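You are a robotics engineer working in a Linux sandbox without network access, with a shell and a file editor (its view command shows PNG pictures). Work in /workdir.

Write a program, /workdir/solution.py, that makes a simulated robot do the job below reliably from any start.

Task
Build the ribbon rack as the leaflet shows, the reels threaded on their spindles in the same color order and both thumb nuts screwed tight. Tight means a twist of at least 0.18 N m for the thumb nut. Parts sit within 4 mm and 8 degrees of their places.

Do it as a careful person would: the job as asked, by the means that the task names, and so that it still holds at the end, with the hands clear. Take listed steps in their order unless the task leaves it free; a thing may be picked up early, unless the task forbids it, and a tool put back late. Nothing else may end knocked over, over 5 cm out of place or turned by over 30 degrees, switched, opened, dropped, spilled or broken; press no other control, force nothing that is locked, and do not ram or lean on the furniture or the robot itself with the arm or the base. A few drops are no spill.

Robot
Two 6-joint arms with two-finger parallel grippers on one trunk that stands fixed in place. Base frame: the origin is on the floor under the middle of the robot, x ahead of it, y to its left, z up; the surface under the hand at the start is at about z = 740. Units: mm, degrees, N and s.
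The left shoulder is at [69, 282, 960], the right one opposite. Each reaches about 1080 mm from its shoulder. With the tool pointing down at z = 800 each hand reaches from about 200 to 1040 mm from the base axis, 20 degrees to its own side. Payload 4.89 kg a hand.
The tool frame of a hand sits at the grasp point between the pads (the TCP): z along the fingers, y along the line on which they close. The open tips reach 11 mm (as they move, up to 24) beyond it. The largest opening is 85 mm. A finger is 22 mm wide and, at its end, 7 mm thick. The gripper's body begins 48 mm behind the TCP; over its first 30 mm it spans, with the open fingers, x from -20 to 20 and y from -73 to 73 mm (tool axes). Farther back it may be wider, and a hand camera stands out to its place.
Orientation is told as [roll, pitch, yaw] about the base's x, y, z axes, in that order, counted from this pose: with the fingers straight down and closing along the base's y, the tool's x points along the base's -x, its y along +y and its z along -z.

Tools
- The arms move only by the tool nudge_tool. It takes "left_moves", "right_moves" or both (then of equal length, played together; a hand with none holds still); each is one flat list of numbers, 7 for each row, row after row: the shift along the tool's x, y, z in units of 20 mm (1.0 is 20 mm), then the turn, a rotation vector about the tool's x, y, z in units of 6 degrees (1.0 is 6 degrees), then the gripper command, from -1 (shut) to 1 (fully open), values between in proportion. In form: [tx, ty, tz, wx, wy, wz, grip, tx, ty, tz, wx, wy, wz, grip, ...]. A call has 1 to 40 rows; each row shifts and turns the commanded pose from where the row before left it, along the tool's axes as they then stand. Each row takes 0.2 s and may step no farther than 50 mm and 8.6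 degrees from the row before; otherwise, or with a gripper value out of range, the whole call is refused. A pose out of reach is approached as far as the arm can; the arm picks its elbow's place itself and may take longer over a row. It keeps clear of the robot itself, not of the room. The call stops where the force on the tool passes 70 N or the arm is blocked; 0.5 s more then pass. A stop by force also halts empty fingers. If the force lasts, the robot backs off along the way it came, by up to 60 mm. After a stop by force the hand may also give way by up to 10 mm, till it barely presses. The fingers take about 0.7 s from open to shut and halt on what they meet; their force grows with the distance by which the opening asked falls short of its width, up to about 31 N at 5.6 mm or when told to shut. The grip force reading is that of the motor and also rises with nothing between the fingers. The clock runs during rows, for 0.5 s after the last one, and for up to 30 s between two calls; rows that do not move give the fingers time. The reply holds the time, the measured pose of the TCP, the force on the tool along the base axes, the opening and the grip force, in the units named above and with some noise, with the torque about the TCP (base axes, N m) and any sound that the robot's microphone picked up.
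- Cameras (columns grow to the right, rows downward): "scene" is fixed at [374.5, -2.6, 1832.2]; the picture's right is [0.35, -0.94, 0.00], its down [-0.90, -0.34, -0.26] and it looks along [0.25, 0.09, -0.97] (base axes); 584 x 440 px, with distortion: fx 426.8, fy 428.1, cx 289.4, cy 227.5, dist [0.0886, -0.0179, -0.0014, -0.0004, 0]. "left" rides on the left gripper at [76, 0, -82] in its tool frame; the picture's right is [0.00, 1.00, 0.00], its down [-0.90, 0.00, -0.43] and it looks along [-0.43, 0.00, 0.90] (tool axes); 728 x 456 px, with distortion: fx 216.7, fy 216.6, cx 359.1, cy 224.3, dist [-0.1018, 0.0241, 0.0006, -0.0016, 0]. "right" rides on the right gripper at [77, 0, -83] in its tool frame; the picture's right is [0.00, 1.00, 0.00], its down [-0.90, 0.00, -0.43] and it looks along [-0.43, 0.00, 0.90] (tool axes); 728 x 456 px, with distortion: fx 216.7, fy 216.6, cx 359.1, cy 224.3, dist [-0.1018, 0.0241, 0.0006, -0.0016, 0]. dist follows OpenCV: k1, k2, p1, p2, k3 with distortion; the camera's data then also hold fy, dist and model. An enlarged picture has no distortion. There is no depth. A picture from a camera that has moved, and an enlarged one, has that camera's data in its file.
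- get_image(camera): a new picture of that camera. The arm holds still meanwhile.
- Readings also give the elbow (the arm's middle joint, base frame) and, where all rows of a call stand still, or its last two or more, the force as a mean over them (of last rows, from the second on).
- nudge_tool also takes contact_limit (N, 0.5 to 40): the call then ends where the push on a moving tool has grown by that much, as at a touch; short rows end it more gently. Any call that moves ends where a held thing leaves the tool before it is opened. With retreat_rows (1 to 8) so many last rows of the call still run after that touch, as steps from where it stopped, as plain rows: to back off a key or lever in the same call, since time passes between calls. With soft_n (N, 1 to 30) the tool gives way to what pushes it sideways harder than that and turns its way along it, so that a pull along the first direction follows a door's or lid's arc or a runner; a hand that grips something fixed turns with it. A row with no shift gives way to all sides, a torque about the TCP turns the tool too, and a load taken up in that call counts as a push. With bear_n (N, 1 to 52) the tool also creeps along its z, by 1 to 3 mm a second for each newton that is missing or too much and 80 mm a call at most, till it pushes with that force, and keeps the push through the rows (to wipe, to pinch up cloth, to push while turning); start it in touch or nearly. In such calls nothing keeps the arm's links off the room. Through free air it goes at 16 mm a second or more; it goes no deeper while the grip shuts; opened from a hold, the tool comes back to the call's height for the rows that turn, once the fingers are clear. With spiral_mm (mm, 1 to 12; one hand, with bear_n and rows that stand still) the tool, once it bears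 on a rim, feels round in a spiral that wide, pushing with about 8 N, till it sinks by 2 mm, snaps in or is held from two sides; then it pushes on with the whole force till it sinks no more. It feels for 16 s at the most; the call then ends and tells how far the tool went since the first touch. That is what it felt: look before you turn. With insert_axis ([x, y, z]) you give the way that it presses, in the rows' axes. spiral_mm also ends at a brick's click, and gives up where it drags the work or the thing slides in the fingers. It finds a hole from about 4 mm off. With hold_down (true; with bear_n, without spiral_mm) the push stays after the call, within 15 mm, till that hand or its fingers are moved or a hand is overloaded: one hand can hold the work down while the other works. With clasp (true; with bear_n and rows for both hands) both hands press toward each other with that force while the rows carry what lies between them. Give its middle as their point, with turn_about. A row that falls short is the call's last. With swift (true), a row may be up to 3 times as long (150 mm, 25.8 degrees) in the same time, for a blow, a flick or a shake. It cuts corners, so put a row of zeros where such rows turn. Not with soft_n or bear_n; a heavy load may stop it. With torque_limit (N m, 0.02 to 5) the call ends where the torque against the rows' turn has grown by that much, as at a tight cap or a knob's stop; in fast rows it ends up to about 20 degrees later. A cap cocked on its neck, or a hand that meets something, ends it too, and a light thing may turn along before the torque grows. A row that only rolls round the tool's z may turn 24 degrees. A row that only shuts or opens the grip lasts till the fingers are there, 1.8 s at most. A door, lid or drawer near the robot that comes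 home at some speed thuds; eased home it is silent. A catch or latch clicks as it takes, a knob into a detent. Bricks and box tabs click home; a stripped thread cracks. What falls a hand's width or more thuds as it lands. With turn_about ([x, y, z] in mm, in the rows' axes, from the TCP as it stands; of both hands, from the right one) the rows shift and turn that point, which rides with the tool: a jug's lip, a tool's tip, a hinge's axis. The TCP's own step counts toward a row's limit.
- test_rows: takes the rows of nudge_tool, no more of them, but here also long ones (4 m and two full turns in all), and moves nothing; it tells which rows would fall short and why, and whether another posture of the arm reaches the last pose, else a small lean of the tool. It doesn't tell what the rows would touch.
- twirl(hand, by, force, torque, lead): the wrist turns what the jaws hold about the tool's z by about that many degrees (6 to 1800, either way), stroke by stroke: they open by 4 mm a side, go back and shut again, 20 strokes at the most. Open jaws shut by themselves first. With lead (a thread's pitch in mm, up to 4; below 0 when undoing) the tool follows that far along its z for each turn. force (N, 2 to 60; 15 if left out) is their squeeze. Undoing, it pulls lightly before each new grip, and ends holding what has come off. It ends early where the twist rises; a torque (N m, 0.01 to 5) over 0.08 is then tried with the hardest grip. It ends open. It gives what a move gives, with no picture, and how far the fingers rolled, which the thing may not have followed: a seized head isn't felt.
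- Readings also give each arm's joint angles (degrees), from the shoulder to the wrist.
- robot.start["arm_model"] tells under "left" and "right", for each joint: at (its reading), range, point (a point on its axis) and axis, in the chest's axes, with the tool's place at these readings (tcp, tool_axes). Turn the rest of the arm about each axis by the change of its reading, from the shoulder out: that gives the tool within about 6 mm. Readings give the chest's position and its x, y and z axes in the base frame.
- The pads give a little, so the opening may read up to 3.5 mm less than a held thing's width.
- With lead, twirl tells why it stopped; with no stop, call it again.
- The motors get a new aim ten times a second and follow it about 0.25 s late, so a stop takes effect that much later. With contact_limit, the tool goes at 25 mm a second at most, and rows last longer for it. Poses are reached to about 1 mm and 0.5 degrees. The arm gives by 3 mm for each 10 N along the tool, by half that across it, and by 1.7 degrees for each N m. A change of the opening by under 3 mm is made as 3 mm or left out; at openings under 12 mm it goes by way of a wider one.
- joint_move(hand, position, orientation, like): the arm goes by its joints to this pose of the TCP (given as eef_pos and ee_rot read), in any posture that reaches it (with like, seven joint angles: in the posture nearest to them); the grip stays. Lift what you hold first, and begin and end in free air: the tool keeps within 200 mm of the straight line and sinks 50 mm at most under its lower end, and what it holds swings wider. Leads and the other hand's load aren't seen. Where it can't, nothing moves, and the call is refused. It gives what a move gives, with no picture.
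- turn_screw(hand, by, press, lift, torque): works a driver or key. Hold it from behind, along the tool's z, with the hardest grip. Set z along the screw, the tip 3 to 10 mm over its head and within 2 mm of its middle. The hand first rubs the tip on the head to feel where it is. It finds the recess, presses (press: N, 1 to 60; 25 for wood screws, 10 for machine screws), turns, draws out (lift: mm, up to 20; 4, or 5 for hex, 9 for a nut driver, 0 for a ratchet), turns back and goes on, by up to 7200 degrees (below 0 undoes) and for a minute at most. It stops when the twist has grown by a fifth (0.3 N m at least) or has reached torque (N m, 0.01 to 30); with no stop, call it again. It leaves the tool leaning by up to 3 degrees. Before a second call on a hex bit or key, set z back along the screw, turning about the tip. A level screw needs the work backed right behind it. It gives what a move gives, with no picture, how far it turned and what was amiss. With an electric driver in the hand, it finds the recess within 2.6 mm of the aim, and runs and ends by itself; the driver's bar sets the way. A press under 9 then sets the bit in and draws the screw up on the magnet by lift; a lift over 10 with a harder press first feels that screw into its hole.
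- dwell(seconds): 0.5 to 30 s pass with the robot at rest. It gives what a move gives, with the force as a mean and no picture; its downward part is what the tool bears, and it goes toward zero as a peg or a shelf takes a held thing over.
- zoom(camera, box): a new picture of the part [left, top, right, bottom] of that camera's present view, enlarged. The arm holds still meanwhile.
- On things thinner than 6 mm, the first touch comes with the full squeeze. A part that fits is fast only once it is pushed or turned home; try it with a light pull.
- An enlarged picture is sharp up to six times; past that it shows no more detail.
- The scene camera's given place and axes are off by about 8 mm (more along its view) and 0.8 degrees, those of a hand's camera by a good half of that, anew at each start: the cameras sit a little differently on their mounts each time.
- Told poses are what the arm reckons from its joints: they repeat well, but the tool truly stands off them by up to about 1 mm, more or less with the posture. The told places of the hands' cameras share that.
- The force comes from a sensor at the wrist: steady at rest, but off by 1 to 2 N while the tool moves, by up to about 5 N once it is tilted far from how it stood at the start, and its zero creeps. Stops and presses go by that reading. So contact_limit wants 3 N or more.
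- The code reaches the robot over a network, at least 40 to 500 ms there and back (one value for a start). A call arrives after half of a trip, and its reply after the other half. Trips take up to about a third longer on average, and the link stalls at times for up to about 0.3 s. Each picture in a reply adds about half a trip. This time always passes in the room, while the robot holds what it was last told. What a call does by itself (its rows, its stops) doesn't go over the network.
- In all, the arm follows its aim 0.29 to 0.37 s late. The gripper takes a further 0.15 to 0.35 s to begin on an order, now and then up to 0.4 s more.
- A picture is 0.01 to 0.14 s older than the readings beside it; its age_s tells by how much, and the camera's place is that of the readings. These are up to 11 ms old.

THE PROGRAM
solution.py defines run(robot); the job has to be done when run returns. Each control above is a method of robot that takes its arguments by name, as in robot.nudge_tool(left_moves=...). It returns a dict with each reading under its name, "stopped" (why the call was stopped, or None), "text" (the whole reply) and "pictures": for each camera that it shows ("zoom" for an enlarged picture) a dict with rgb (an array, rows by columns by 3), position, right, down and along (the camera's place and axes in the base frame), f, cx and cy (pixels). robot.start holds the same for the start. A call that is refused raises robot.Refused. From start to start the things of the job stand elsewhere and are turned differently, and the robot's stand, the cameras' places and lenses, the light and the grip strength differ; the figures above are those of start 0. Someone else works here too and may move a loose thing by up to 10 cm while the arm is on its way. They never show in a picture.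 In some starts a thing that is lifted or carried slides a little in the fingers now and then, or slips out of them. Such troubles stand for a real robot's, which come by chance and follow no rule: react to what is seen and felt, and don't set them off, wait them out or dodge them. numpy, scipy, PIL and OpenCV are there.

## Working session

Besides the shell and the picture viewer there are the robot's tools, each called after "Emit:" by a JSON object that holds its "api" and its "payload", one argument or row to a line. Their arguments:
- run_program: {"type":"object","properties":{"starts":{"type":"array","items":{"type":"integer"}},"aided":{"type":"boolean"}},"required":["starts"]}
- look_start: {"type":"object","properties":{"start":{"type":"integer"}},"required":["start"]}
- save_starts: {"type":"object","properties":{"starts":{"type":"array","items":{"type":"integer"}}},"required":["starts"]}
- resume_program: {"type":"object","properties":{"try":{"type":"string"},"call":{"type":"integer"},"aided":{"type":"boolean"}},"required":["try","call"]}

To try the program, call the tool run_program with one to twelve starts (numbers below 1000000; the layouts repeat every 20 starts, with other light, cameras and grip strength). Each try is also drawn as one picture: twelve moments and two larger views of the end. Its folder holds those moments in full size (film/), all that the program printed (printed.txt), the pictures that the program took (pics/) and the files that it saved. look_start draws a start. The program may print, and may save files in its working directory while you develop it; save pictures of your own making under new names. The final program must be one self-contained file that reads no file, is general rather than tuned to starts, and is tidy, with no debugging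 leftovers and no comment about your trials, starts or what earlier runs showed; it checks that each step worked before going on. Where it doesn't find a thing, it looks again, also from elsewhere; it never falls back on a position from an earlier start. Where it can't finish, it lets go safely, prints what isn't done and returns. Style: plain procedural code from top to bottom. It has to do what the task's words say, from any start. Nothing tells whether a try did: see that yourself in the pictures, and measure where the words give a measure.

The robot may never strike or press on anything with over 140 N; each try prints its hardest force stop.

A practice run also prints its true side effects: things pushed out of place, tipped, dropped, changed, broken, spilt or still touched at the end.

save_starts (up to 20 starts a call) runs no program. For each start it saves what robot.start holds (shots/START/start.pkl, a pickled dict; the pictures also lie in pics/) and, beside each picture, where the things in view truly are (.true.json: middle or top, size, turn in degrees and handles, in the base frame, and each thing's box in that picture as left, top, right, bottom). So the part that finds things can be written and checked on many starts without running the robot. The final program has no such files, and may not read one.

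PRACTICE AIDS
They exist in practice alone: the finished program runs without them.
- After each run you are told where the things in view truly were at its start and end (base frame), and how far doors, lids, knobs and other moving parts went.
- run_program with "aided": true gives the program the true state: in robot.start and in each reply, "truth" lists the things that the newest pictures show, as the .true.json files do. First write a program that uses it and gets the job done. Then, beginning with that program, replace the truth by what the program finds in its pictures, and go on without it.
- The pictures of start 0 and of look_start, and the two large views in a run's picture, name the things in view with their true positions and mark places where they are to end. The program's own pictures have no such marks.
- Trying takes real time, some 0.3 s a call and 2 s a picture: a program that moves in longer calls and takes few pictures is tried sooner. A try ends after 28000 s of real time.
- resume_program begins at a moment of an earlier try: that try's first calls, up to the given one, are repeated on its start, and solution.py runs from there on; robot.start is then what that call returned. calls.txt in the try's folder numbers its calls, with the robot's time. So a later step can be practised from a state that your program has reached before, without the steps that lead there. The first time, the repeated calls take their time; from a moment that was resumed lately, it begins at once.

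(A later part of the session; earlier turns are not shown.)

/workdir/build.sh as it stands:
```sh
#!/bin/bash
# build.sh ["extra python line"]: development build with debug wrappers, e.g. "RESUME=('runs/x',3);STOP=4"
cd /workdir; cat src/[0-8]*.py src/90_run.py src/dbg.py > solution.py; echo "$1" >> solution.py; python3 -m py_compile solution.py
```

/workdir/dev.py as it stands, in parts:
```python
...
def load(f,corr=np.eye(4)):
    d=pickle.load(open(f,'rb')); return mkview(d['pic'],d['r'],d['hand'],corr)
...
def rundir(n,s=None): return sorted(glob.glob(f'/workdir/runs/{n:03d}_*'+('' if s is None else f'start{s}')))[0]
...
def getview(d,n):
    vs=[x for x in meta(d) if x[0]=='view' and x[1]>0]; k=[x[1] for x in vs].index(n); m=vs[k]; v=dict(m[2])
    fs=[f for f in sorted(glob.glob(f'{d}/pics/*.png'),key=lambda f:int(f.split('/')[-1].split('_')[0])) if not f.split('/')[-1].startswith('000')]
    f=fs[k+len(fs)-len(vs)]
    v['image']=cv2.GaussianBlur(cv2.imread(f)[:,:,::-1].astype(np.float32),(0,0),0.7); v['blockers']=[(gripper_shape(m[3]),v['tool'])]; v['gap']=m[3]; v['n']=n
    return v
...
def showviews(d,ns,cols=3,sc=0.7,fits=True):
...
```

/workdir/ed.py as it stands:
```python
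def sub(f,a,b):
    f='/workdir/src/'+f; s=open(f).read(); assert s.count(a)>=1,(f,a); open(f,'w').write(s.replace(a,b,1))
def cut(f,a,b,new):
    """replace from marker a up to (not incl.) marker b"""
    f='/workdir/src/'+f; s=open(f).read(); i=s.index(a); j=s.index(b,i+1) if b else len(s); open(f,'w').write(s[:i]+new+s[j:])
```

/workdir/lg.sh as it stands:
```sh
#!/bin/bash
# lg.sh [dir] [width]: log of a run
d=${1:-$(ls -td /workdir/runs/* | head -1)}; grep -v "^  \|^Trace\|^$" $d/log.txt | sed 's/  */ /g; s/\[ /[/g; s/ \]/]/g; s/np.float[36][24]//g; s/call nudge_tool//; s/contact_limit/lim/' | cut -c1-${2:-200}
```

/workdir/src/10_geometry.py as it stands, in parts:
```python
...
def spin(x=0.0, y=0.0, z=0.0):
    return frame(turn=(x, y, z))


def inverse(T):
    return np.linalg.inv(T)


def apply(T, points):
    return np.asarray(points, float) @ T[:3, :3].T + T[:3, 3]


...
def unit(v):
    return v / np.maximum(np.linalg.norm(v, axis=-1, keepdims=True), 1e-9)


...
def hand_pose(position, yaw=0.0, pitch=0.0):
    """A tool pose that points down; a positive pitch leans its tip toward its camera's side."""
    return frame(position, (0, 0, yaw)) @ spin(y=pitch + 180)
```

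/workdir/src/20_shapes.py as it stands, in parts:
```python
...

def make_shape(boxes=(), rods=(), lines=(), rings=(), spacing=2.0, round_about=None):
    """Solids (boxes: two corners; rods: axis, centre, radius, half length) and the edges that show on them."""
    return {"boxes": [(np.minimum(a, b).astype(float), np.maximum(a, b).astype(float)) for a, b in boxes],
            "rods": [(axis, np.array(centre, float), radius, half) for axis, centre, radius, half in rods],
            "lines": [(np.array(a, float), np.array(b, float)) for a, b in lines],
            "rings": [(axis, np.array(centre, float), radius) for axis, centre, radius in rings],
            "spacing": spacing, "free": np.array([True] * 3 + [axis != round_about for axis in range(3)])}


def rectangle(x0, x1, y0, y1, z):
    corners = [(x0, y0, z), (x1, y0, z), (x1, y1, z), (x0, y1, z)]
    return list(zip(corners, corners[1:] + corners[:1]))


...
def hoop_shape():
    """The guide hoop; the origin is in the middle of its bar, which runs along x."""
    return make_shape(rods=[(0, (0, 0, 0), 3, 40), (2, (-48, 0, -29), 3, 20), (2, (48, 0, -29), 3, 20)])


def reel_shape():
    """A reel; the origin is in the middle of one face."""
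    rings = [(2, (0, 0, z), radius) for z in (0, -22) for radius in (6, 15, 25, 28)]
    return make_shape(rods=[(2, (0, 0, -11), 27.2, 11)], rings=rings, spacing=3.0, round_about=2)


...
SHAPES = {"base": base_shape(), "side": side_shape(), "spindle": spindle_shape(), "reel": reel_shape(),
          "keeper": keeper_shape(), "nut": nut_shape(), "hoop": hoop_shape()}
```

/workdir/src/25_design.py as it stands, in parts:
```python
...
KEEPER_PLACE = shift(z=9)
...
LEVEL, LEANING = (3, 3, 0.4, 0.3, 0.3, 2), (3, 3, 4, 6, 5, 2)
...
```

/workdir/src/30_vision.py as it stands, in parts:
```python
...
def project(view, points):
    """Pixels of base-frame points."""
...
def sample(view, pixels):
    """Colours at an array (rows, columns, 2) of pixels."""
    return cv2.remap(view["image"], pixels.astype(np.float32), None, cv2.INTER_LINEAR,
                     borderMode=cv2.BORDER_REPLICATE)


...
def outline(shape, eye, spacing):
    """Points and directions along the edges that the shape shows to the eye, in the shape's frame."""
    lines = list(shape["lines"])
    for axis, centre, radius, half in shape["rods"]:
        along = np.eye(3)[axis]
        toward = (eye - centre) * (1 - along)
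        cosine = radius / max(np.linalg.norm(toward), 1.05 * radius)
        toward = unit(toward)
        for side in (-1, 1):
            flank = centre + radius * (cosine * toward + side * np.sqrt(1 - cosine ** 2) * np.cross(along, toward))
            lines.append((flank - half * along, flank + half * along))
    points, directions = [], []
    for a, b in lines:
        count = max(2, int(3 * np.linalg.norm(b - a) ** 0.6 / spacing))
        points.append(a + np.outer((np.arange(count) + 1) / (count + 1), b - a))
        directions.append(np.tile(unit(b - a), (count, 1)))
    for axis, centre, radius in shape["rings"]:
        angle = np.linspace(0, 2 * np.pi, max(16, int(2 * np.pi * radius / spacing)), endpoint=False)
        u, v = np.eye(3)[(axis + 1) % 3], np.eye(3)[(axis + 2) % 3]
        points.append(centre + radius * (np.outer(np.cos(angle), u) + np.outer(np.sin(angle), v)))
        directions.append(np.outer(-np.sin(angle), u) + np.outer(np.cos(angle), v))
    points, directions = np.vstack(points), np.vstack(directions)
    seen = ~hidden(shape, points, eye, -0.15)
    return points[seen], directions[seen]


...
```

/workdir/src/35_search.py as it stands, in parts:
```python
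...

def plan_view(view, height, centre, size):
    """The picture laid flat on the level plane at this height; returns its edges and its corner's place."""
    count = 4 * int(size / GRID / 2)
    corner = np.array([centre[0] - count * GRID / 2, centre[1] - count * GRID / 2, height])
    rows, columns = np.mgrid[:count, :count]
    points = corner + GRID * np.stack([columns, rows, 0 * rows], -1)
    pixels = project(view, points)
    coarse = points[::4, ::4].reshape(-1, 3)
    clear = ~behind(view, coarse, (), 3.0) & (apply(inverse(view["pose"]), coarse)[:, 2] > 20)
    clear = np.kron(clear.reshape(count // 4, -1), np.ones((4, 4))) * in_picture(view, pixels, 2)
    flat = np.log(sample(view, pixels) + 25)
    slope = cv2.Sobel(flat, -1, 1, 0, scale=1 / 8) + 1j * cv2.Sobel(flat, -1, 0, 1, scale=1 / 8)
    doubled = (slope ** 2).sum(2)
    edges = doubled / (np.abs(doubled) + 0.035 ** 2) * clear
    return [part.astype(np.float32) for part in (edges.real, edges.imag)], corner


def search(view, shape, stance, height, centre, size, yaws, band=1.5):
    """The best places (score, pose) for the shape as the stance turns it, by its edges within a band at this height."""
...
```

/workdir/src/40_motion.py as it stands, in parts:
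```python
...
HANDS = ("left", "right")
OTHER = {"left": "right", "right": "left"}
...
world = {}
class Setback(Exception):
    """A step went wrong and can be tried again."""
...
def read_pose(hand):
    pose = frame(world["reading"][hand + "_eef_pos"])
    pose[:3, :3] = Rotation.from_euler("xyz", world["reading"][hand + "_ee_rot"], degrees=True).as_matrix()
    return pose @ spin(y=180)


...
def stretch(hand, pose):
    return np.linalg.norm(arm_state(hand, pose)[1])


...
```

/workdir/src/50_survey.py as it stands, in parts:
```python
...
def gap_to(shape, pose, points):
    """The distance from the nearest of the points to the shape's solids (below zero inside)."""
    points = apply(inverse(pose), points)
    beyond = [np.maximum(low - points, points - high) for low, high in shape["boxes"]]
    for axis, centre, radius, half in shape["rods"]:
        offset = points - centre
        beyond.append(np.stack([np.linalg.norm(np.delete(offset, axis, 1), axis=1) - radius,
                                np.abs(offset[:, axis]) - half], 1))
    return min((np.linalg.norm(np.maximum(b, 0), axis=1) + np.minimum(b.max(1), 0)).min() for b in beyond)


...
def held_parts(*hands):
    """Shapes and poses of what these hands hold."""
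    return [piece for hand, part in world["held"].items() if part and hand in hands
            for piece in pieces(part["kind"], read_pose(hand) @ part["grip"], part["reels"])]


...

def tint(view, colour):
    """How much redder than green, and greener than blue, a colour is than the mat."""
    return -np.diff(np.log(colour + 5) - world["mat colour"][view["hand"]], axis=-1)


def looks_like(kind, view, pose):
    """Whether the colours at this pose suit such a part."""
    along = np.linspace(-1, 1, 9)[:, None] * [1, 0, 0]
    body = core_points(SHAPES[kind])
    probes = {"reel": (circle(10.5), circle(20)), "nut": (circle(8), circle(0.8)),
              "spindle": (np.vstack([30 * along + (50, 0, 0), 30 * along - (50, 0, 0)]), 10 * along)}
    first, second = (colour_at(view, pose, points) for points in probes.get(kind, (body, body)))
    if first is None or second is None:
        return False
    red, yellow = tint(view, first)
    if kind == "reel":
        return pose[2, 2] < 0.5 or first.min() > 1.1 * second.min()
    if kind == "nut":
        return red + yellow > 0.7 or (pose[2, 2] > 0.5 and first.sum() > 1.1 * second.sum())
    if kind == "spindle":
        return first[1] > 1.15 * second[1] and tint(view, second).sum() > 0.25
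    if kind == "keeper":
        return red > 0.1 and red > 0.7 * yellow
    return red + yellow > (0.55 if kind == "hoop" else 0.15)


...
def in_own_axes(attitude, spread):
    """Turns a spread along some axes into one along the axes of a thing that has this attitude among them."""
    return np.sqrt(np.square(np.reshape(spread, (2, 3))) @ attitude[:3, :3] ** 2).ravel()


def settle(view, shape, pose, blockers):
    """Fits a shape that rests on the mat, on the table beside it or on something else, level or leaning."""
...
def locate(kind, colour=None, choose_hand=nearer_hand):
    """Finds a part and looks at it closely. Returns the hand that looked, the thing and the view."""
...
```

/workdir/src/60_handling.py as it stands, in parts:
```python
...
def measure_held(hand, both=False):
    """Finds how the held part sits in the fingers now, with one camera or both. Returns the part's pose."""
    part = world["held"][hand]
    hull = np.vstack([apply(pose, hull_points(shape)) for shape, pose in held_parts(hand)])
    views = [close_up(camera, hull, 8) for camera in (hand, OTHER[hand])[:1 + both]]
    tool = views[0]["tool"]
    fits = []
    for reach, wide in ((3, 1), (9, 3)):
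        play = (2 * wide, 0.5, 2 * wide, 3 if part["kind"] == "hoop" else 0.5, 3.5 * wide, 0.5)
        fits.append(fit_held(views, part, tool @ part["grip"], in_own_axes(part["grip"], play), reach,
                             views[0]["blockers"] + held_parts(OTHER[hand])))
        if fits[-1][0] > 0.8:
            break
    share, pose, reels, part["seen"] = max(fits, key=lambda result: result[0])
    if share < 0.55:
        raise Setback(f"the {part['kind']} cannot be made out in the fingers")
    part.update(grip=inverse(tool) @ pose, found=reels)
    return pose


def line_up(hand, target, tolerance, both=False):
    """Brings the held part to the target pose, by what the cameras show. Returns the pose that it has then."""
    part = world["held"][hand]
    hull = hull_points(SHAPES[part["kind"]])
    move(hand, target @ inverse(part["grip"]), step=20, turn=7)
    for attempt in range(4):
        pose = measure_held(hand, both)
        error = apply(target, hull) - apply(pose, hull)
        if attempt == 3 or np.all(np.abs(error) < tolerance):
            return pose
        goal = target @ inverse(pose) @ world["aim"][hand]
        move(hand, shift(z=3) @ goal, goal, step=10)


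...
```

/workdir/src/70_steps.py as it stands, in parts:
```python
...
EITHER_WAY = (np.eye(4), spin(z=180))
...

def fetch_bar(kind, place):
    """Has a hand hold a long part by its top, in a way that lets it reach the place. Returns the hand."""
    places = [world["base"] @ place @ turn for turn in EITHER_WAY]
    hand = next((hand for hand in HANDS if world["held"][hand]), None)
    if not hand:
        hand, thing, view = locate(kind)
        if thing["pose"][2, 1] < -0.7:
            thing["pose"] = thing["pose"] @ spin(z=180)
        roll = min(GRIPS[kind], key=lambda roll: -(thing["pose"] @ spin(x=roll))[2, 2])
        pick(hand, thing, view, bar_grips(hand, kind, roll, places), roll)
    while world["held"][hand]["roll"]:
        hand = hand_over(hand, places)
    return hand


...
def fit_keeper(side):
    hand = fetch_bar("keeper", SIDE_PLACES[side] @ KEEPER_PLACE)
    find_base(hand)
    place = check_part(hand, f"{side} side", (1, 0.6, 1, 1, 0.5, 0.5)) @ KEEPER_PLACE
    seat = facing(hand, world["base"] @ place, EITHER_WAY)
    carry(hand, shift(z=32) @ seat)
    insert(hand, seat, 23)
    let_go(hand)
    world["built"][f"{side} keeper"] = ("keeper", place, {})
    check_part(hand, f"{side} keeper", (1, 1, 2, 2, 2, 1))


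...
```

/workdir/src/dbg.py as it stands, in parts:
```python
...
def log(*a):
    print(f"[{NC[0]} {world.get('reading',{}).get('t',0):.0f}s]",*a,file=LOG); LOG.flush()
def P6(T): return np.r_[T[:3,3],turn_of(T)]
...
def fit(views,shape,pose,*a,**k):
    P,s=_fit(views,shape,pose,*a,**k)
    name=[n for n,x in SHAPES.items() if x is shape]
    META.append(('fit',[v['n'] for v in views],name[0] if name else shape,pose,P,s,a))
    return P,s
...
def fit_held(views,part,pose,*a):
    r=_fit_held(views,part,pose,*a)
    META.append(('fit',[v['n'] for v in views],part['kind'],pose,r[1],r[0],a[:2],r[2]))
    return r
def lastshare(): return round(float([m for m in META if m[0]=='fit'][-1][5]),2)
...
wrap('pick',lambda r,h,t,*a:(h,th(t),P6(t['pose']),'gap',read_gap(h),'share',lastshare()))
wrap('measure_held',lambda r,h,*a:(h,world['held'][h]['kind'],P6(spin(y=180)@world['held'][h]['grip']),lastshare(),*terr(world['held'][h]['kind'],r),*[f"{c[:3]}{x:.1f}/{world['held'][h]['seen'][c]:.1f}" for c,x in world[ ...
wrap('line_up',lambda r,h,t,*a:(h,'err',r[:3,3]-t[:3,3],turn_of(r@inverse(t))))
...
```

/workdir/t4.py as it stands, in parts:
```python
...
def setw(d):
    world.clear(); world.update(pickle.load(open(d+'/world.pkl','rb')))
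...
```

```bash
cd /workdir && python3 - <<'E'
from ed import *
cut('60_handling.py','    fits = []\n    for reach, wide','def line_up','''    best = (0.55, None)
    for reach, loose, doubt in ((2, 0.15, 0), (4, 1, 0.04), (9, 3, 0.06))[both:]:
        if best[0] < 0.88 - doubt:
            play = (2.5 * loose, 1, 2.5 * loose, 3 if part["kind"] == "hoop" else 0.7, 3 * loose, 1)
            share, *result = fit_held(views, part, tool @ part["grip"], in_own_axes(part["grip"], play), reach,
                                      views[0]["blockers"] + held_parts(OTHER[hand]))
            best = max(best, (share - doubt, (loose, *result)), key=lambda trial: trial[0])
    if not best[1]:
        raise Setback(f"the {part['kind']} cannot be made out in the fingers")
    loose, pose, part["found"], part["seen"] = best[1]
    if loose >= 1:
        part["grip"] = inverse(tool) @ pose
    return pose


''')
cut('70_steps.py','def fetch_bar','    if not hand:','''def handiest(point, place):
    """The hand that has to stretch least to bring a thing from the point to the place."""
    return min(HANDS, key=lambda hand: max(stretch(hand, hand_pose(spot + (0, 0, 60))) for spot in (point, place[:3, 3])))


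def fetch_bar(kind, place):
    """Has a hand hold a long part by its top, in a way that lets it reach the place. Returns the hand."""
    places = [world["base"] @ place @ turn for turn in EITHER_WAY]
    hand = next((hand for hand in HANDS if world["held"][hand]), None)
''')
sub('70_steps.py','hand, thing, view = locate(kind)','hand, thing, view = locate(kind, None, lambda point: handiest(point, places[0]))')
sub('70_steps.py','(1, 0.6, 1, 1, 0.5, 0.5)) @ KEEPER_PLACE','(1, 0.6, 0.2, 0.7, 0.2, 0.5)) @ KEEPER_PLACE')
sub('dbg.py',"P6(spin(y=180)@world['held'][h]['grip']),lastshare()","P6(spin(y=180)@inverse(read_pose(h))@r),lastshare()")
E
./build.sh "$(cat v/x1.py)"
```

```text
(no output)
```

Emit:
{"api": "resume_program", "payload": {
  "try": "014_start3",
  "call": 89,
  "aided": true
}}

```text
start 3: the program ran to its end; ended at 615 s after 166 calls; force stops 0; side effects: none; picture: runs/021_start3/film.png
truly, at the start (base frame, mm): rack base middle [785.0, -100.0, 759.0], turned -90.0 degrees; slotted side middle [825.0, 55.0, 793.0], turned -90.0 degrees; keeper strip middle [563.0, 238.0, 748.0], turned 8.0 degrees; slotted side middle [825.0, 115.0, 793.0], turned -90.0 degrees; keeper strip middle [720.0, 94.0, 756.0], turned -154.0 degrees; spindle middle [815.0, 236.0, 765.0], turned 90.0 degrees; ribbon reel middle [973.0, -362.0, 751.0], turned -146.0 degrees; ribbon reel middle [616.0, -70.0, 759.0], turned -24.0 degrees; ribbon reel middle [749.0, -371.0, 759.0], turned 31.0 degrees; ribbon reel middle [871.0, -251.0, 759.0], turned 104.0 degrees; spindle middle [815.0, 286.0, 765.0], turned 90.0 degrees; ribbon reel middle [574.0, -407.0, 757.0], turned -71.0 degrees; ribbon reel middle [670.0, -523.0, 759.0], turned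 122.0 degrees; ribbon reel middle [746.0, -244.0, 759.0], turned 12.0 degrees; ribbon reel middle [799.0, -539.0, 757.0], turned 101.0 degrees; guide hoop middle [635.0, 85.0, 774.0], turned -90.0 degrees
truly, at the end (base frame, mm): rack base middle [783.0, -101.0, 759.0], turned -91.0 degrees; slotted side middle [796.0, -170.0, 797.0], turned -90.0 degrees; keeper strip middle [563.0, 238.0, 748.0], turned 8.0 degrees; slotted side middle [797.0, -32.0, 797.0], turned -91.0 degrees; keeper strip middle [795.0, -169.0, 825.0], turned 89.0 degrees; spindle middle [815.0, 236.0, 765.0], turned 90.0 degrees; ribbon reel middle [973.0, -362.0, 751.0], turned -146.0 degrees; ribbon reel middle [616.0, -70.0, 759.0], turned -24.0 degrees; ribbon reel middle [749.0, -371.0, 759.0], turned 31.0 degrees; ribbon reel middle [871.0, -251.0, 759.0], turned 104.0 degrees; spindle middle [815.0, 286.0, 765.0], turned 90.0 degrees; ribbon reel middle [574.0, -407.0, 757.0], turned -71.0 degrees; ribbon reel middle [670.0, -523.0, 759.0], turned 122.0 degrees; ribbon reel middle [746.0, -244.0, 759.0], turned 12.0 degrees; ribbon reel middle [799.0, -539.0, 757.0], turned 101.0 degrees; guide hoop middle [635.0, 85.0, 774.0], turned -90.0 degrees
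```

```bash
cd /workdir && ./lg.sh "" 330 | grep -v "^left_\|^right_\|^chest\|^t:" | sed 's/; the commanded pose now lies.*//' | tail -62
```

```text
[129 244s] [-0.01 -0.5 -15.56 0.05 -0.04 -0.]
[131 249s] find_base [785.77 -98.86 769.92 0. 0. 0.14] 0.99
[135 254s] check_part right keeper [12.55 -69.28 62.39 0.9 0.23 -0.6] 0.84 TE [0.5 1. -0.4]
[138 258s] measure_held right nut [-0.2 0.52 -15.84 0.08 0.01 0.03] 0.95
[140 262s]  right {'lim': 3} [798.5, -168.3, 870.1] F [0.9, -0.3, 1.1] M [0.03, 0.05, 0.02] gap 25.2 | stopped in row 6 (right hand): touch
[140 262s] dx 0 [-0.06 -0.42 8.23]
[143 268s]  right {'lim': 3} [799.0, -167.9, 870.2] F [0.1, 0.0, 0.5] M [0.0, -0.03, 0.01] gap 25.2 | stopped in row 7 (right hand): touch
[143 268s] dx 1 [0.36 -0.15 8.33]
[146 273s]  right {'lim': 3} [798.5, -167.7, 870.2] F [1.2, -0.2, 0.7] M [0.04, 0.04, 0.0] gap 25.2 | stopped in row 6 (right hand): touch
[146 273s] dx -1 [-0.03 0.08 8.33]
[149 279s]  right {'lim': 3} [799.5, -168.2, 870.1] F [0.8, -0.2, 0.8] M [0.0, 0.07, 0.02] gap 25.2 | stopped in row 7 (right hand): touch
[149 279s] dx 2 [0.97 -0.34 8.23]
[152 285s]  right {'lim': 3} [797.2, -168.0, 870.8] F [0.9, 0.0, 0.8] M [-0.01, 0.01, 0.01] gap 25.2 | stopped in row 6 (right hand): touch
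[152 285s] dx -2 [-1.3 -0.17 8.93]
[155 305s]  right {'bear_n': 6, 'spiral_mm': 4} [795.9, -166.2, 869.4] F [1.5, -1.6, 3.9] M [-0.17, 0.12, 0.01] gap 25.2 | the right tool went since the first touch: [-4.5, 1.3, -1.0]
[155 305s] [-2.64 1.3 7.54]
[157 374s] call twirl right {'hand': 'right', 'by': 1800, 'torque': 0.25, 'lead': 1.0} [795.0, -167.8, 867.4] F [-0.2, 0.2, 0.3] M [-0.03, -0.03, 0.01] gap 38.0 | fingers rolled: 1040.0 / strokes: 7
[157 374s] [-3.89 0.62 5.53]
[157 374s] t: 374.1
fingers rolled: 1040.0
strokes: 7
[159 440s] call twirl right {'hand': 'right', 'by': 1800, 'torque': 0.25, 'lead': 1.0} [795.5, -167.5, 868.2] F [0.6, 0.2, -0.4] M [-0.02, 0.08, 0.01] gap 38.4 | fingers rolled: 900.0 / strokes: 6
[159 440s] [-3.53 1.08 6.33]
[159 440s] t: 439.7
fingers rolled: 900.0
strokes: 6
[161 483s] call twirl right {'hand': 'right', 'by': 1800, 'torque': 0.25, 'lead': 1.0} [794.9, -169.0, 868.2] F [0.5, -0.2, 0.1] M [0.03, 0.08, 0.01] gap 38.0 | fingers rolled: 226.0 / strokes: 4 / stopped: the twist at the wrist rose to the torque asked for
[161 483s] [-3.33 -1.36 6.34]
[161 483s] t: 483.1
fingers rolled: 226.0
strokes: 4
stopped: the twist at the wrist rose to the torque asked for
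[167 490s] check_part right nut [10.7 -70.19 77.41 0.48 0.9 -0.59] 0.93
[167 490s] === step 9 fit_hoop []
[170 493s] examine right hoop@635,84,798 t0 0.93 -> None
[173 496s] examine right hoop@631,86,798 t0 0.89 -> None
[177 506s] examine left hoop@839,286,798 t0 0.82 -> None
[180 510s] examine left hoop@831,288,810 t2 0.76 -> None
[183 514s] examine left hoop@789,287,798 t0 0.76 -> None
[186 517s] examine left hoop@812,288,802 t4 0.78 -> None
[188 521s] examine left hoop@846,287,798 t0 0.82 -> ('hoop@851,287,790 t0 0.78', 0.73, 'TE', '[216.5 201.9 -7.7]')
[192 528s]  left {'lim': 6} [851.7, 286.9, 805.9] F [0.3, 0.6, 0.0] M [-0.06, 0.02, 0.04] gap 20.0 | 
[194 531s] SETBACK the fingers missed the hoop
[200 537s] examine left hoop@851,287,790 t0 0.78 -> None
[203 541s] examine left hoop@810,289,811 t1 0.73 -> None
[206 545s] examine left hoop@830,288,811 t1 0.81 -> None
[208 548s] examine left hoop@790,287,798 t0 0.80 -> ('hoop@803,288,790 t0 0.78', 0.74, 'TE', '[168.4 203.3 -7.7]')
[212 555s]  left {'lim': 6} [802.6, 288.3, 805.9] F [0.5, 0.0, 0.1] M [0.01, 0.08, 0.03] gap 20.0 | 
[214 558s] SETBACK the fingers missed the hoop
[219 564s] examine left hoop@803,288,790 t0 0.78 -> ('hoop@816,293,795 t4 0.88', 0.88, 'TE', '[180. 208.9 -2.]')
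[223 571s]  left {'lim': 6} [817.0, 292.6, 811.9] F [-0.1, -0.1, 0.2] M [0.04, -0.04, 0.03] gap 20.0 | 
[225 574s] SETBACK the fingers missed the hoop
[231 581s] examine left hoop@816,293,795 t4 0.88 -> None
[234 584s] examine left hoop@848,288,798 t0 0.74 -> None
[237 588s] examine left hoop@849,289,812 t2 0.80 -> None
[239 592s] examine left hoop@791,287,798 t0 0.71 -> ('hoop@806,288,798 t0 0.78', 0.74, 'TE', '[170.7 203.5 0.3]')
[243 598s]  left {'lim': 6} [806.6, 288.6, 814.6] F [0.6, 0.2, 0.4] M [-0.02, 0.08, 0.03] gap 20.0 | 
[245 601s] SETBACK the fingers missed the hoop
[250 608s] examine left hoop@806,288,798 t0 0.78 -> ('hoop@819,293,798 t0 0.79', 0.75, 'TE', '[183.6 207.6 0.3]')
[252 611s] SETBACK the hoop is no longer where it was
[255 615s] real time 225.09582209587097
[255 615s] === step 99 run end
```

```bash
cd /workdir && ./lg.sh "" 230 | sed 's/; the commanded pose now lies.*//' | head -24; cat > t6.py <<'E'
from dev import *
d=rundir(21)
showviews(d,[156,162,165,167,169,172],cols=3,sc=0.7)
E
python3 t6.py
```

```text
[89 173s] === step 5 fit_keeper ['right']
[92 182s] examine right keeper@721,94,763 t0 0.88 -> ('keeper@720,95,763 t0 0.95', 1.0, 'TE', '[0.5 1.4 -0.3]')
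[96 191s]  right {'lim': 6} [720.0, 95.9, 780.2] F [-0.2, 0.0, 0.4] M [-0.01, -0.02, 0.0] gap 25.2 | 
[98 195s] pick right keeper@720,95,763 t0 0.95 [720.48 95.41 763.47 0.1 0.14 116.41] gap 16.0 share 0.99
[100 201s] find_base [785.66 -98.86 770.08 0. 0. 0.13] 0.99
[104 206s] check_part right side [13.26 -68.87 55.32 0.19 0.39 -0.3] 0.67 TE [0.9 1.4 1.9]
[107 210s] measure_held right keeper [0.59 0.47 -16.4 -0.18 -0.3 0.32] 0.92 TE [1.2 0.9 -0.6]
[109 212s] measure_held right keeper [0.74 0.33 -15.99 -0.13 -0.15 0.34] 0.93 TE [1.2 0.8 -0.]
[111 214s] measure_held right keeper [0.79 0.2 -15.92 -0.01 -0.18 0.28] 1.0 TE [1. 0.9 -0.2]
[111 214s] line_up right err [-0.03 -0.35 0.18] [-0.09 0.43 -0.06]
[112 219s]  right {'lim': 5.0} [798.5, -168.4, 849.0] F [-0.4, -0.2, 4.0] M [-0.01, -0.13, 0.0] gap 16.0 | 
[112 219s] lower high -1.32
[118 227s] check_part right keeper [13.36 -69.19 63.23 0.51 0.34 -0.53] 0.9 TE [1.1 1. 0.6]
[118 227s] === step 7 fit_nut ['right']
[121 230s] examine right nut@654,-305,786 t4 0.93 -> None
[123 234s] examine right nut@652,-305,771 t5 0.88 -> ('nut@651,-305,762 t0 0.94', 0.99)
[127 240s]  right {'lim': 6} [651.4, -304.7, 777.7] F [0.2, 0.1, 0.3] M [-0.01, 0.02, 0.01] gap 34.8 | 
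[129 244s] pick right nut@651,-305,762 t0 0.94 [651.33 -305.26 761.94 0.01 0.07 0.] gap 25.2 share 0.87
[129 244s] [-0.01 -0.5 -15.56 0.05 -0.04 -0.]
[131 249s] find_base [785.77 -98.86 769.92 0. 0. 0.14] 0.99
[135 254s] check_part right keeper [12.55 -69.28 62.39 0.9 0.23 -0.6] 0.84 TE [0.5 1. -0.4]
[138 258s] measure_held right nut [-0.2 0.52 -15.84 0.08 0.01 0.03] 0.95
[140 262s]  right {'lim': 3} [798.5, -168.3, 870.1] F [0.9, -0.3, 1.1] M [0.03, 0.05, 0.02] gap 25.2 | stopped in row 6 (right hand): touch
[140 262s] dx 0 [-0.06 -0.42 8.23]
```

View /workdir/v/m.png

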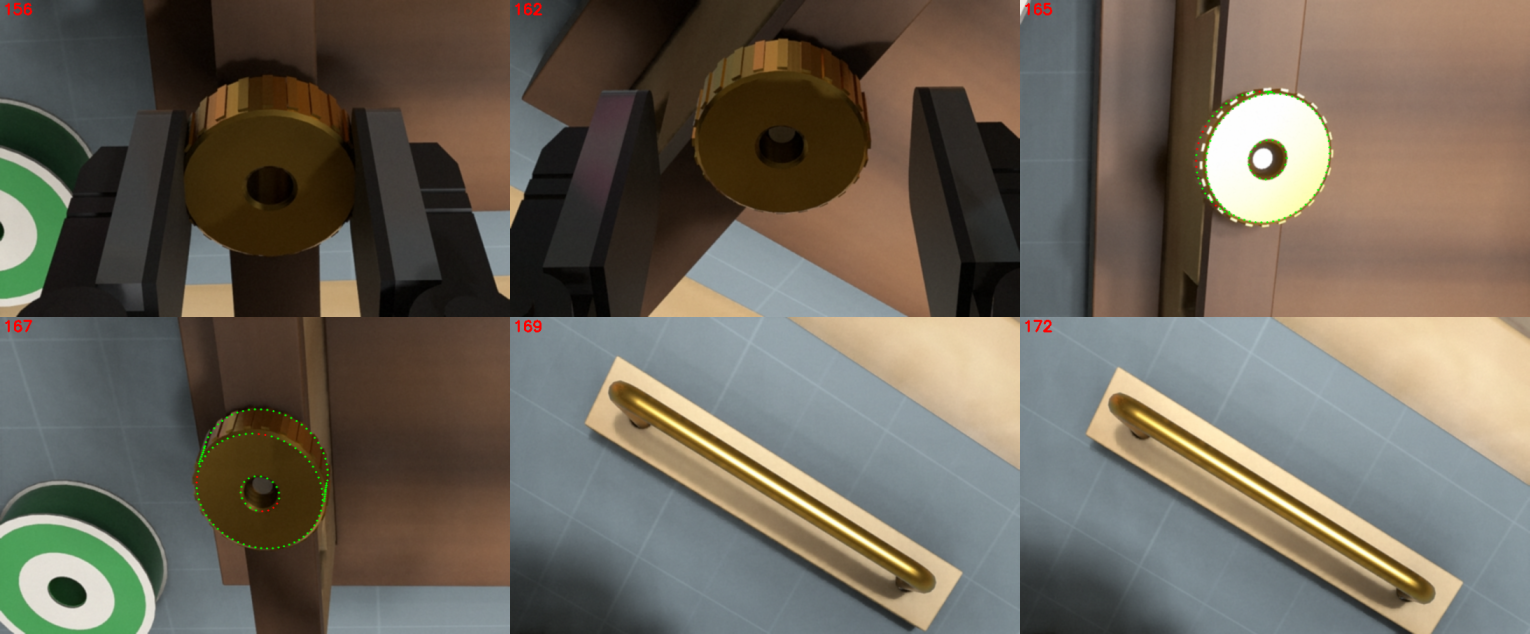

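```bash
cd /workdir && cat > t6.py <<'E'
from dev import *
from t4 import setw,th
d=rundir(21); setw(d)
def stats(v,P,tag):
    pts=np.array([(x,y,0) for x in range(-36,37,8) for y in (-2.2,-1.1,0,1.1,2.2)],float)
    c=sample(v,project(v,apply(P,pts))[None])[0]; t=tint(v,c)
    print(tag,'red',np.percentile(t[:,0],[25,50,75]),'yel',np.percentile(t[:,1],[25,50,75]))
for n in (169,170,172,188,219):
    v=getview(d,n); c=np.array([635,85]) if n<180 else np.array([820,288])
    h=search(v,SHAPES['hoop'],np.eye(4),798,c,80,range(0,180,3))[0]
    P,s,_=settle(v,SHAPES['hoop'],h[1],[]); print(n,round(h[0],2),h[1][:3,3],P[:3,3],round(s,2)); stats(v,P,n)
for r,c in ((14,(635,85)),(7,None),(6,None)):
  d=rundir(r) if r!=6 else rundir(6,12)
  w=pickle.load(open(d+'/world.pkl','rb'))
  if 'base' not in w or r==6: continue
  c=w['base'][:2,3]+(-150,185)
  for n in (36,38):
    v=getview(d,n)
    h=search(v,SHAPES['hoop'],np.eye(4),798,c,40,range(0,180,3))[0]
    P,s=fit([v],SHAPES['hoop'],h[1],LEVEL); print(r,n,round(h[0],2),P[:3,3],round(s,2)); stats(v,P,n)
E
python3 t6.py
```

```text
169 0.99 [630.    91.25 798.  ] [631.5   91.94 797.98] 0.83
169 red [0.16 0.17 0.25] yel [0.22 0.22 0.42]
170 0.99 [633.75  86.25 798.  ] [631.34  85.88 797.99] 0.86
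170 red [0.15 0.17 0.2 ] yel [0.2  0.21 0.3 ]
172 1.0 [630.  85. 798.] [631.87  85.18 804.61] 0.9
172 red [0.16 0.17 0.18] yel [0.22 0.22 0.23]
188 0.94 [850. 288. 798.] [849.39 289.18 802.42] 0.71
188 red [0.25 0.26 0.27] yel [0.22 0.33 0.35]
219 0.95 [788.75 288.   798.  ] [789.01 288.73 798.01] 0.75
219 red [0.24 0.26 0.28] yel [0.25 0.31 0.35]
14 36 0.98 [635.1   84.5  797.95] 0.93
36 red [0.13 0.17 0.21] yel [0.27 0.37 0.54]
14 38 0.96 [635.39  83.55 798.01] 0.89
38 red [0.2  0.27 0.31] yel [0.54 0.6  0.71]
7 36 0.99 [585.5  184.29 798.04] 0.91
36 red [0.23 0.25 0.3 ] yel [0.38 0.43 0.63]
7 38 0.95 [585.46 184.58 797.97] 0.91
38 red [0.24 0.32 0.36] yel [0.59 0.73 0.86]
```

```bash
cd /workdir && python3 - <<'E'
from ed import *
# ---- shapes
cut('20_shapes.py','def make_shape','def rectangle','''def make_shape(boxes=(), rods=(), lines=(), rings=(), wires=(), spacing=2.0, round_about=None):
    """Solids (boxes: two corners; rods: axis, centre, radius, half length) and the edges that show on them
    (lines: two ends; rings: axis, centre, radius; wires, which show their flanks: two ends, radius)."""
    rods = [(axis, np.array(centre, float), radius, half) for axis, centre, radius, half in rods]
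    flanked = [(centre - half * np.eye(3)[axis], centre + half * np.eye(3)[axis], radius)
               for axis, centre, radius, half in rods]
    return {"boxes": [(np.minimum(a, b).astype(float), np.maximum(a, b).astype(float)) for a, b in boxes],
            "rods": rods, "wires": flanked + list(wires),
            "lines": [(np.array(a, float), np.array(b, float)) for a, b in lines],
            "rings": [(axis, np.array(centre, float), radius) for axis, centre, radius in rings],
            "spacing": spacing, "free": np.array([True] * 3 + [axis != round_about for axis in range(3)])}


''')
cut('20_shapes.py','    return make_shape(rods=[(0, (0, 0, 0), 3, 40)','def reel_shape','''    angles = np.radians([0, 30, 60, 90])
    bend = np.stack([40 + 8 * np.sin(angles), 0 * angles, 8 * np.cos(angles) - 8], 1)
    wires = [(a * (s, 1, 1), b * (s, 1, 1), 3) for a, b in zip(bend, bend[1:]) for s in (-1, 1)]
    rods = [(0, (0, 0, 0), 3, 40), (2, (-48, 0, -29), 3, 21), (2, (48, 0, -29), 3, 21)]
    return make_shape(rods=rods, wires=wires, spacing=1.5)


''')
cut('30_vision.py','    for axis, centre, radius, half in shape["rods"]:\n        along','    points, directions = [], []','''    for a, b, radius in shape["wires"]:
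        along = unit(b - a)
        toward = eye - a - along * (along @ (eye - a))
        cosine = radius / max(np.linalg.norm(toward), 1.05 * radius)
        for side in (-1, 1):
            flank = radius * (cosine * unit(toward) + side * np.sqrt(1 - cosine ** 2) * np.cross(along, unit(toward)))
            lines.append((a + flank, b + flank))
''')
# ---- search
sub('35_search.py','def plan_view(view, height, centre, size):\n    """The picture laid flat on the level plane at this height; returns its edges and its corner\'s place."""',
 '''def tint(view, colour):
    """How much redder than green, and greener than blue, a colour is than the mat."""
    return -np.diff(np.log(colour + 5) - world["mat colour"][view["hand"]], axis=-1)


def plan_view(view, height, centre, size, brass):
    """The picture laid flat at this height; returns its edges (or those along brass) and its corner's place."""''')
sub('35_search.py','''    flat = np.log(sample(view, pixels) + 25)
''','''    colours = sample(view, pixels)
    if brass:
        clear *= np.clip(5 * cv2.dilate(tint(view, colours)[..., 1], np.ones((5, 5))) - 1.6, 0, 1)
    flat = np.log(colours + 25)
''')
sub('35_search.py','plan_view(view, height, centre, size)\n','plan_view(view, height, centre, size, shape is SHAPES["hoop"])\n')
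cut('50_survey.py','def tint','def looks_like','')
E
cat > t6.py <<'E'
from dev import *
from t4 import setw,th
d=rundir(21); setw(d)
for n in (169,170,172,188,219):
    v=getview(d,n); c=np.array([635,85]) if n<180 else np.array([820,288])
    for h in search(v,SHAPES['hoop'],np.eye(4),798,c,80,range(0,180,3))[:2]:
        P,s=fit([v],SHAPES['hoop'],h[1],LEVEL); print(n,round(h[0],2),h[1][:3,3],P[:3,3],round(s,2))
for r in (14,7):
  d=rundir(r); w=pickle.load(open(d+'/world.pkl','rb'))
  for n in (36,38):
    v=getview(d,n)
    for h in search(v,SHAPES['hoop'],np.eye(4),798,v['pose'][:2,3],250,range(0,180,3))[:3]:
        P,s=fit([v],SHAPES['hoop'],h[1],LEVEL); print(r,n,round(h[0],2),P[:3,3],round(s,2))
E
python3 t6.py; ./lg.sh runs/015_start3 200 | grep "measure_held left" | head -8;  ./lg.sh runs/014_start3 200 | grep "measure_held left spi" | head -8
```

```text
169 0.96 [635.    86.25 798.  ] [635.52  85.95 797.93] 0.96
170 0.89 [633.75  87.5  798.  ] [631.33  87.31 798.  ] 0.83
172 0.97 [635.    86.25 798.  ] [635.54  86.04 797.94] 0.95
188 0.31 [831.25 288.   798.  ] [834.43 289.18 797.96] 0.65
188 0.29 [846.25 288.   798.  ] [848.42 289.23 797.97] 0.67
219 0.29 [817.5 288.  798. ] [818.58 288.89 797.97] 0.66
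219 0.28 [818.75 245.5  798.  ] [816.33 246.69 798.02] 0.49
14 36 0.89 [635.14  84.19 797.9 ] 0.9
14 36 0.67 [763.82 -21.79 797.99] 0.44
14 36 0.66 [781.88 -21.67 798.03] 0.62
14 38 0.93 [635.47  85.05 798.  ] 0.79
14 38 0.66 [584.86 246.48 798.  ] 0.45
14 38 0.52 [583.26 260.12 798.02] 0.38
7 36 0.94 [585.46 183.75 797.94] 0.86
7 36 0.72 [730.68  77.16 797.99] 0.7
7 36 0.72 [715.65  77.2  798.02] 0.44
7 38 0.94 [585.44 184.95 797.96] 0.85
7 38 0.84 [585.55 210.37 797.96] 0.66
7 38 0.51 [769.24 147.86 797.95] 0.44
[110 218s] measure_held left spindle [0.28 -0.07 -13.4 -0.2 -0.16 -0.09] 0.77 TE [0.5 -0. 0.2]
[119 233s] measure_held left spindle [0.11 -0.43 -13.13 -0.2 -0.62 -0.37] 0.84 TE [0.4 -0.3 0.4] pur32.4/0.9
[132 259s] measure_held left spindle [0.16 -0.24 -12.97 -0.2 -0.54 -0.24] 0.88 TE [0.6 -0.4 -0.1] pur31.9/0.9
[142 275s] measure_held left spindle [0.15 -0.36 -12.97 -0.2 -0.5 -0.33] 0.88 TE [0.2 -0. 0.7] pur25.1/0.9 blu47.4/1.0
[156 310s] measure_held left spindle [0.04 0.42 -13.26 -0.2 -0.34 0.29] 0.88 TE [-0.1 1. -0.3] pur25.4/1.0 blu45.6/1.0
[165 325s] measure_held left spindle [-0.41 0.84 -12.91 -0.2 -0.01 -0.03] 0.86 TE [-0.8 0.6 0.7] pur25.6/0.9 blu45.7/1.0 pin-31.8/0.9
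[178 352s] measure_held left spindle [0.2 0.79 -13.04 -0.2 0.01 -0.02] 0.86 TE [-0.3 1.3 0.4] pur25.3/0.9 blu45.8/1.0 pin-32.3/0.9
[110 218s] measure_held left spindle [0.17 -0.02 -12.94 0.1 0.18 -0.07] 0.77 TE [0.3 -0.1 0.]
[119 233s] measure_held left spindle [0.12 -0.35 -12.66 0.1 -0.25 -0.39] 0.85 TE [0.1 -0.2 0.3] pur31.8/0.9
[132 259s] measure_held left spindle [0.11 -0.37 -12.84 0.1 -0.22 -0.4] 0.88 TE [0.4 0.1 0.8] pur32.0/1.0
[142 275s] measure_held left spindle [0.09 -0.5 -12.83 0.1 -0.17 -0.56] 0.9 TE [0.3 0.2 0.7] pur25.0/0.9 blu47.4/1.0
[156 310s] measure_held left spindle [-0.02 0.49 -12.68 0.1 0.23 0.26] 0.87 TE [-0.3 0.9 0.6] pur24.8/0.9 blu48.0/0.9
[159 312s] measure_held left spindle [0.07 0.72 -12.55 0.1 0.07 0.54] 0.85 TE [0.4 0.9 0.7] pur24.7/0.9 blu49.0/1.0
[168 328s] measure_held left spindle [0.13 0.93 -12.29 0.1 0.29 0.48] 0.86 TE [-0.8 1.1 0.6] pur24.2/0.9 blu49.0/1.0 pin-32.1/0.9
```

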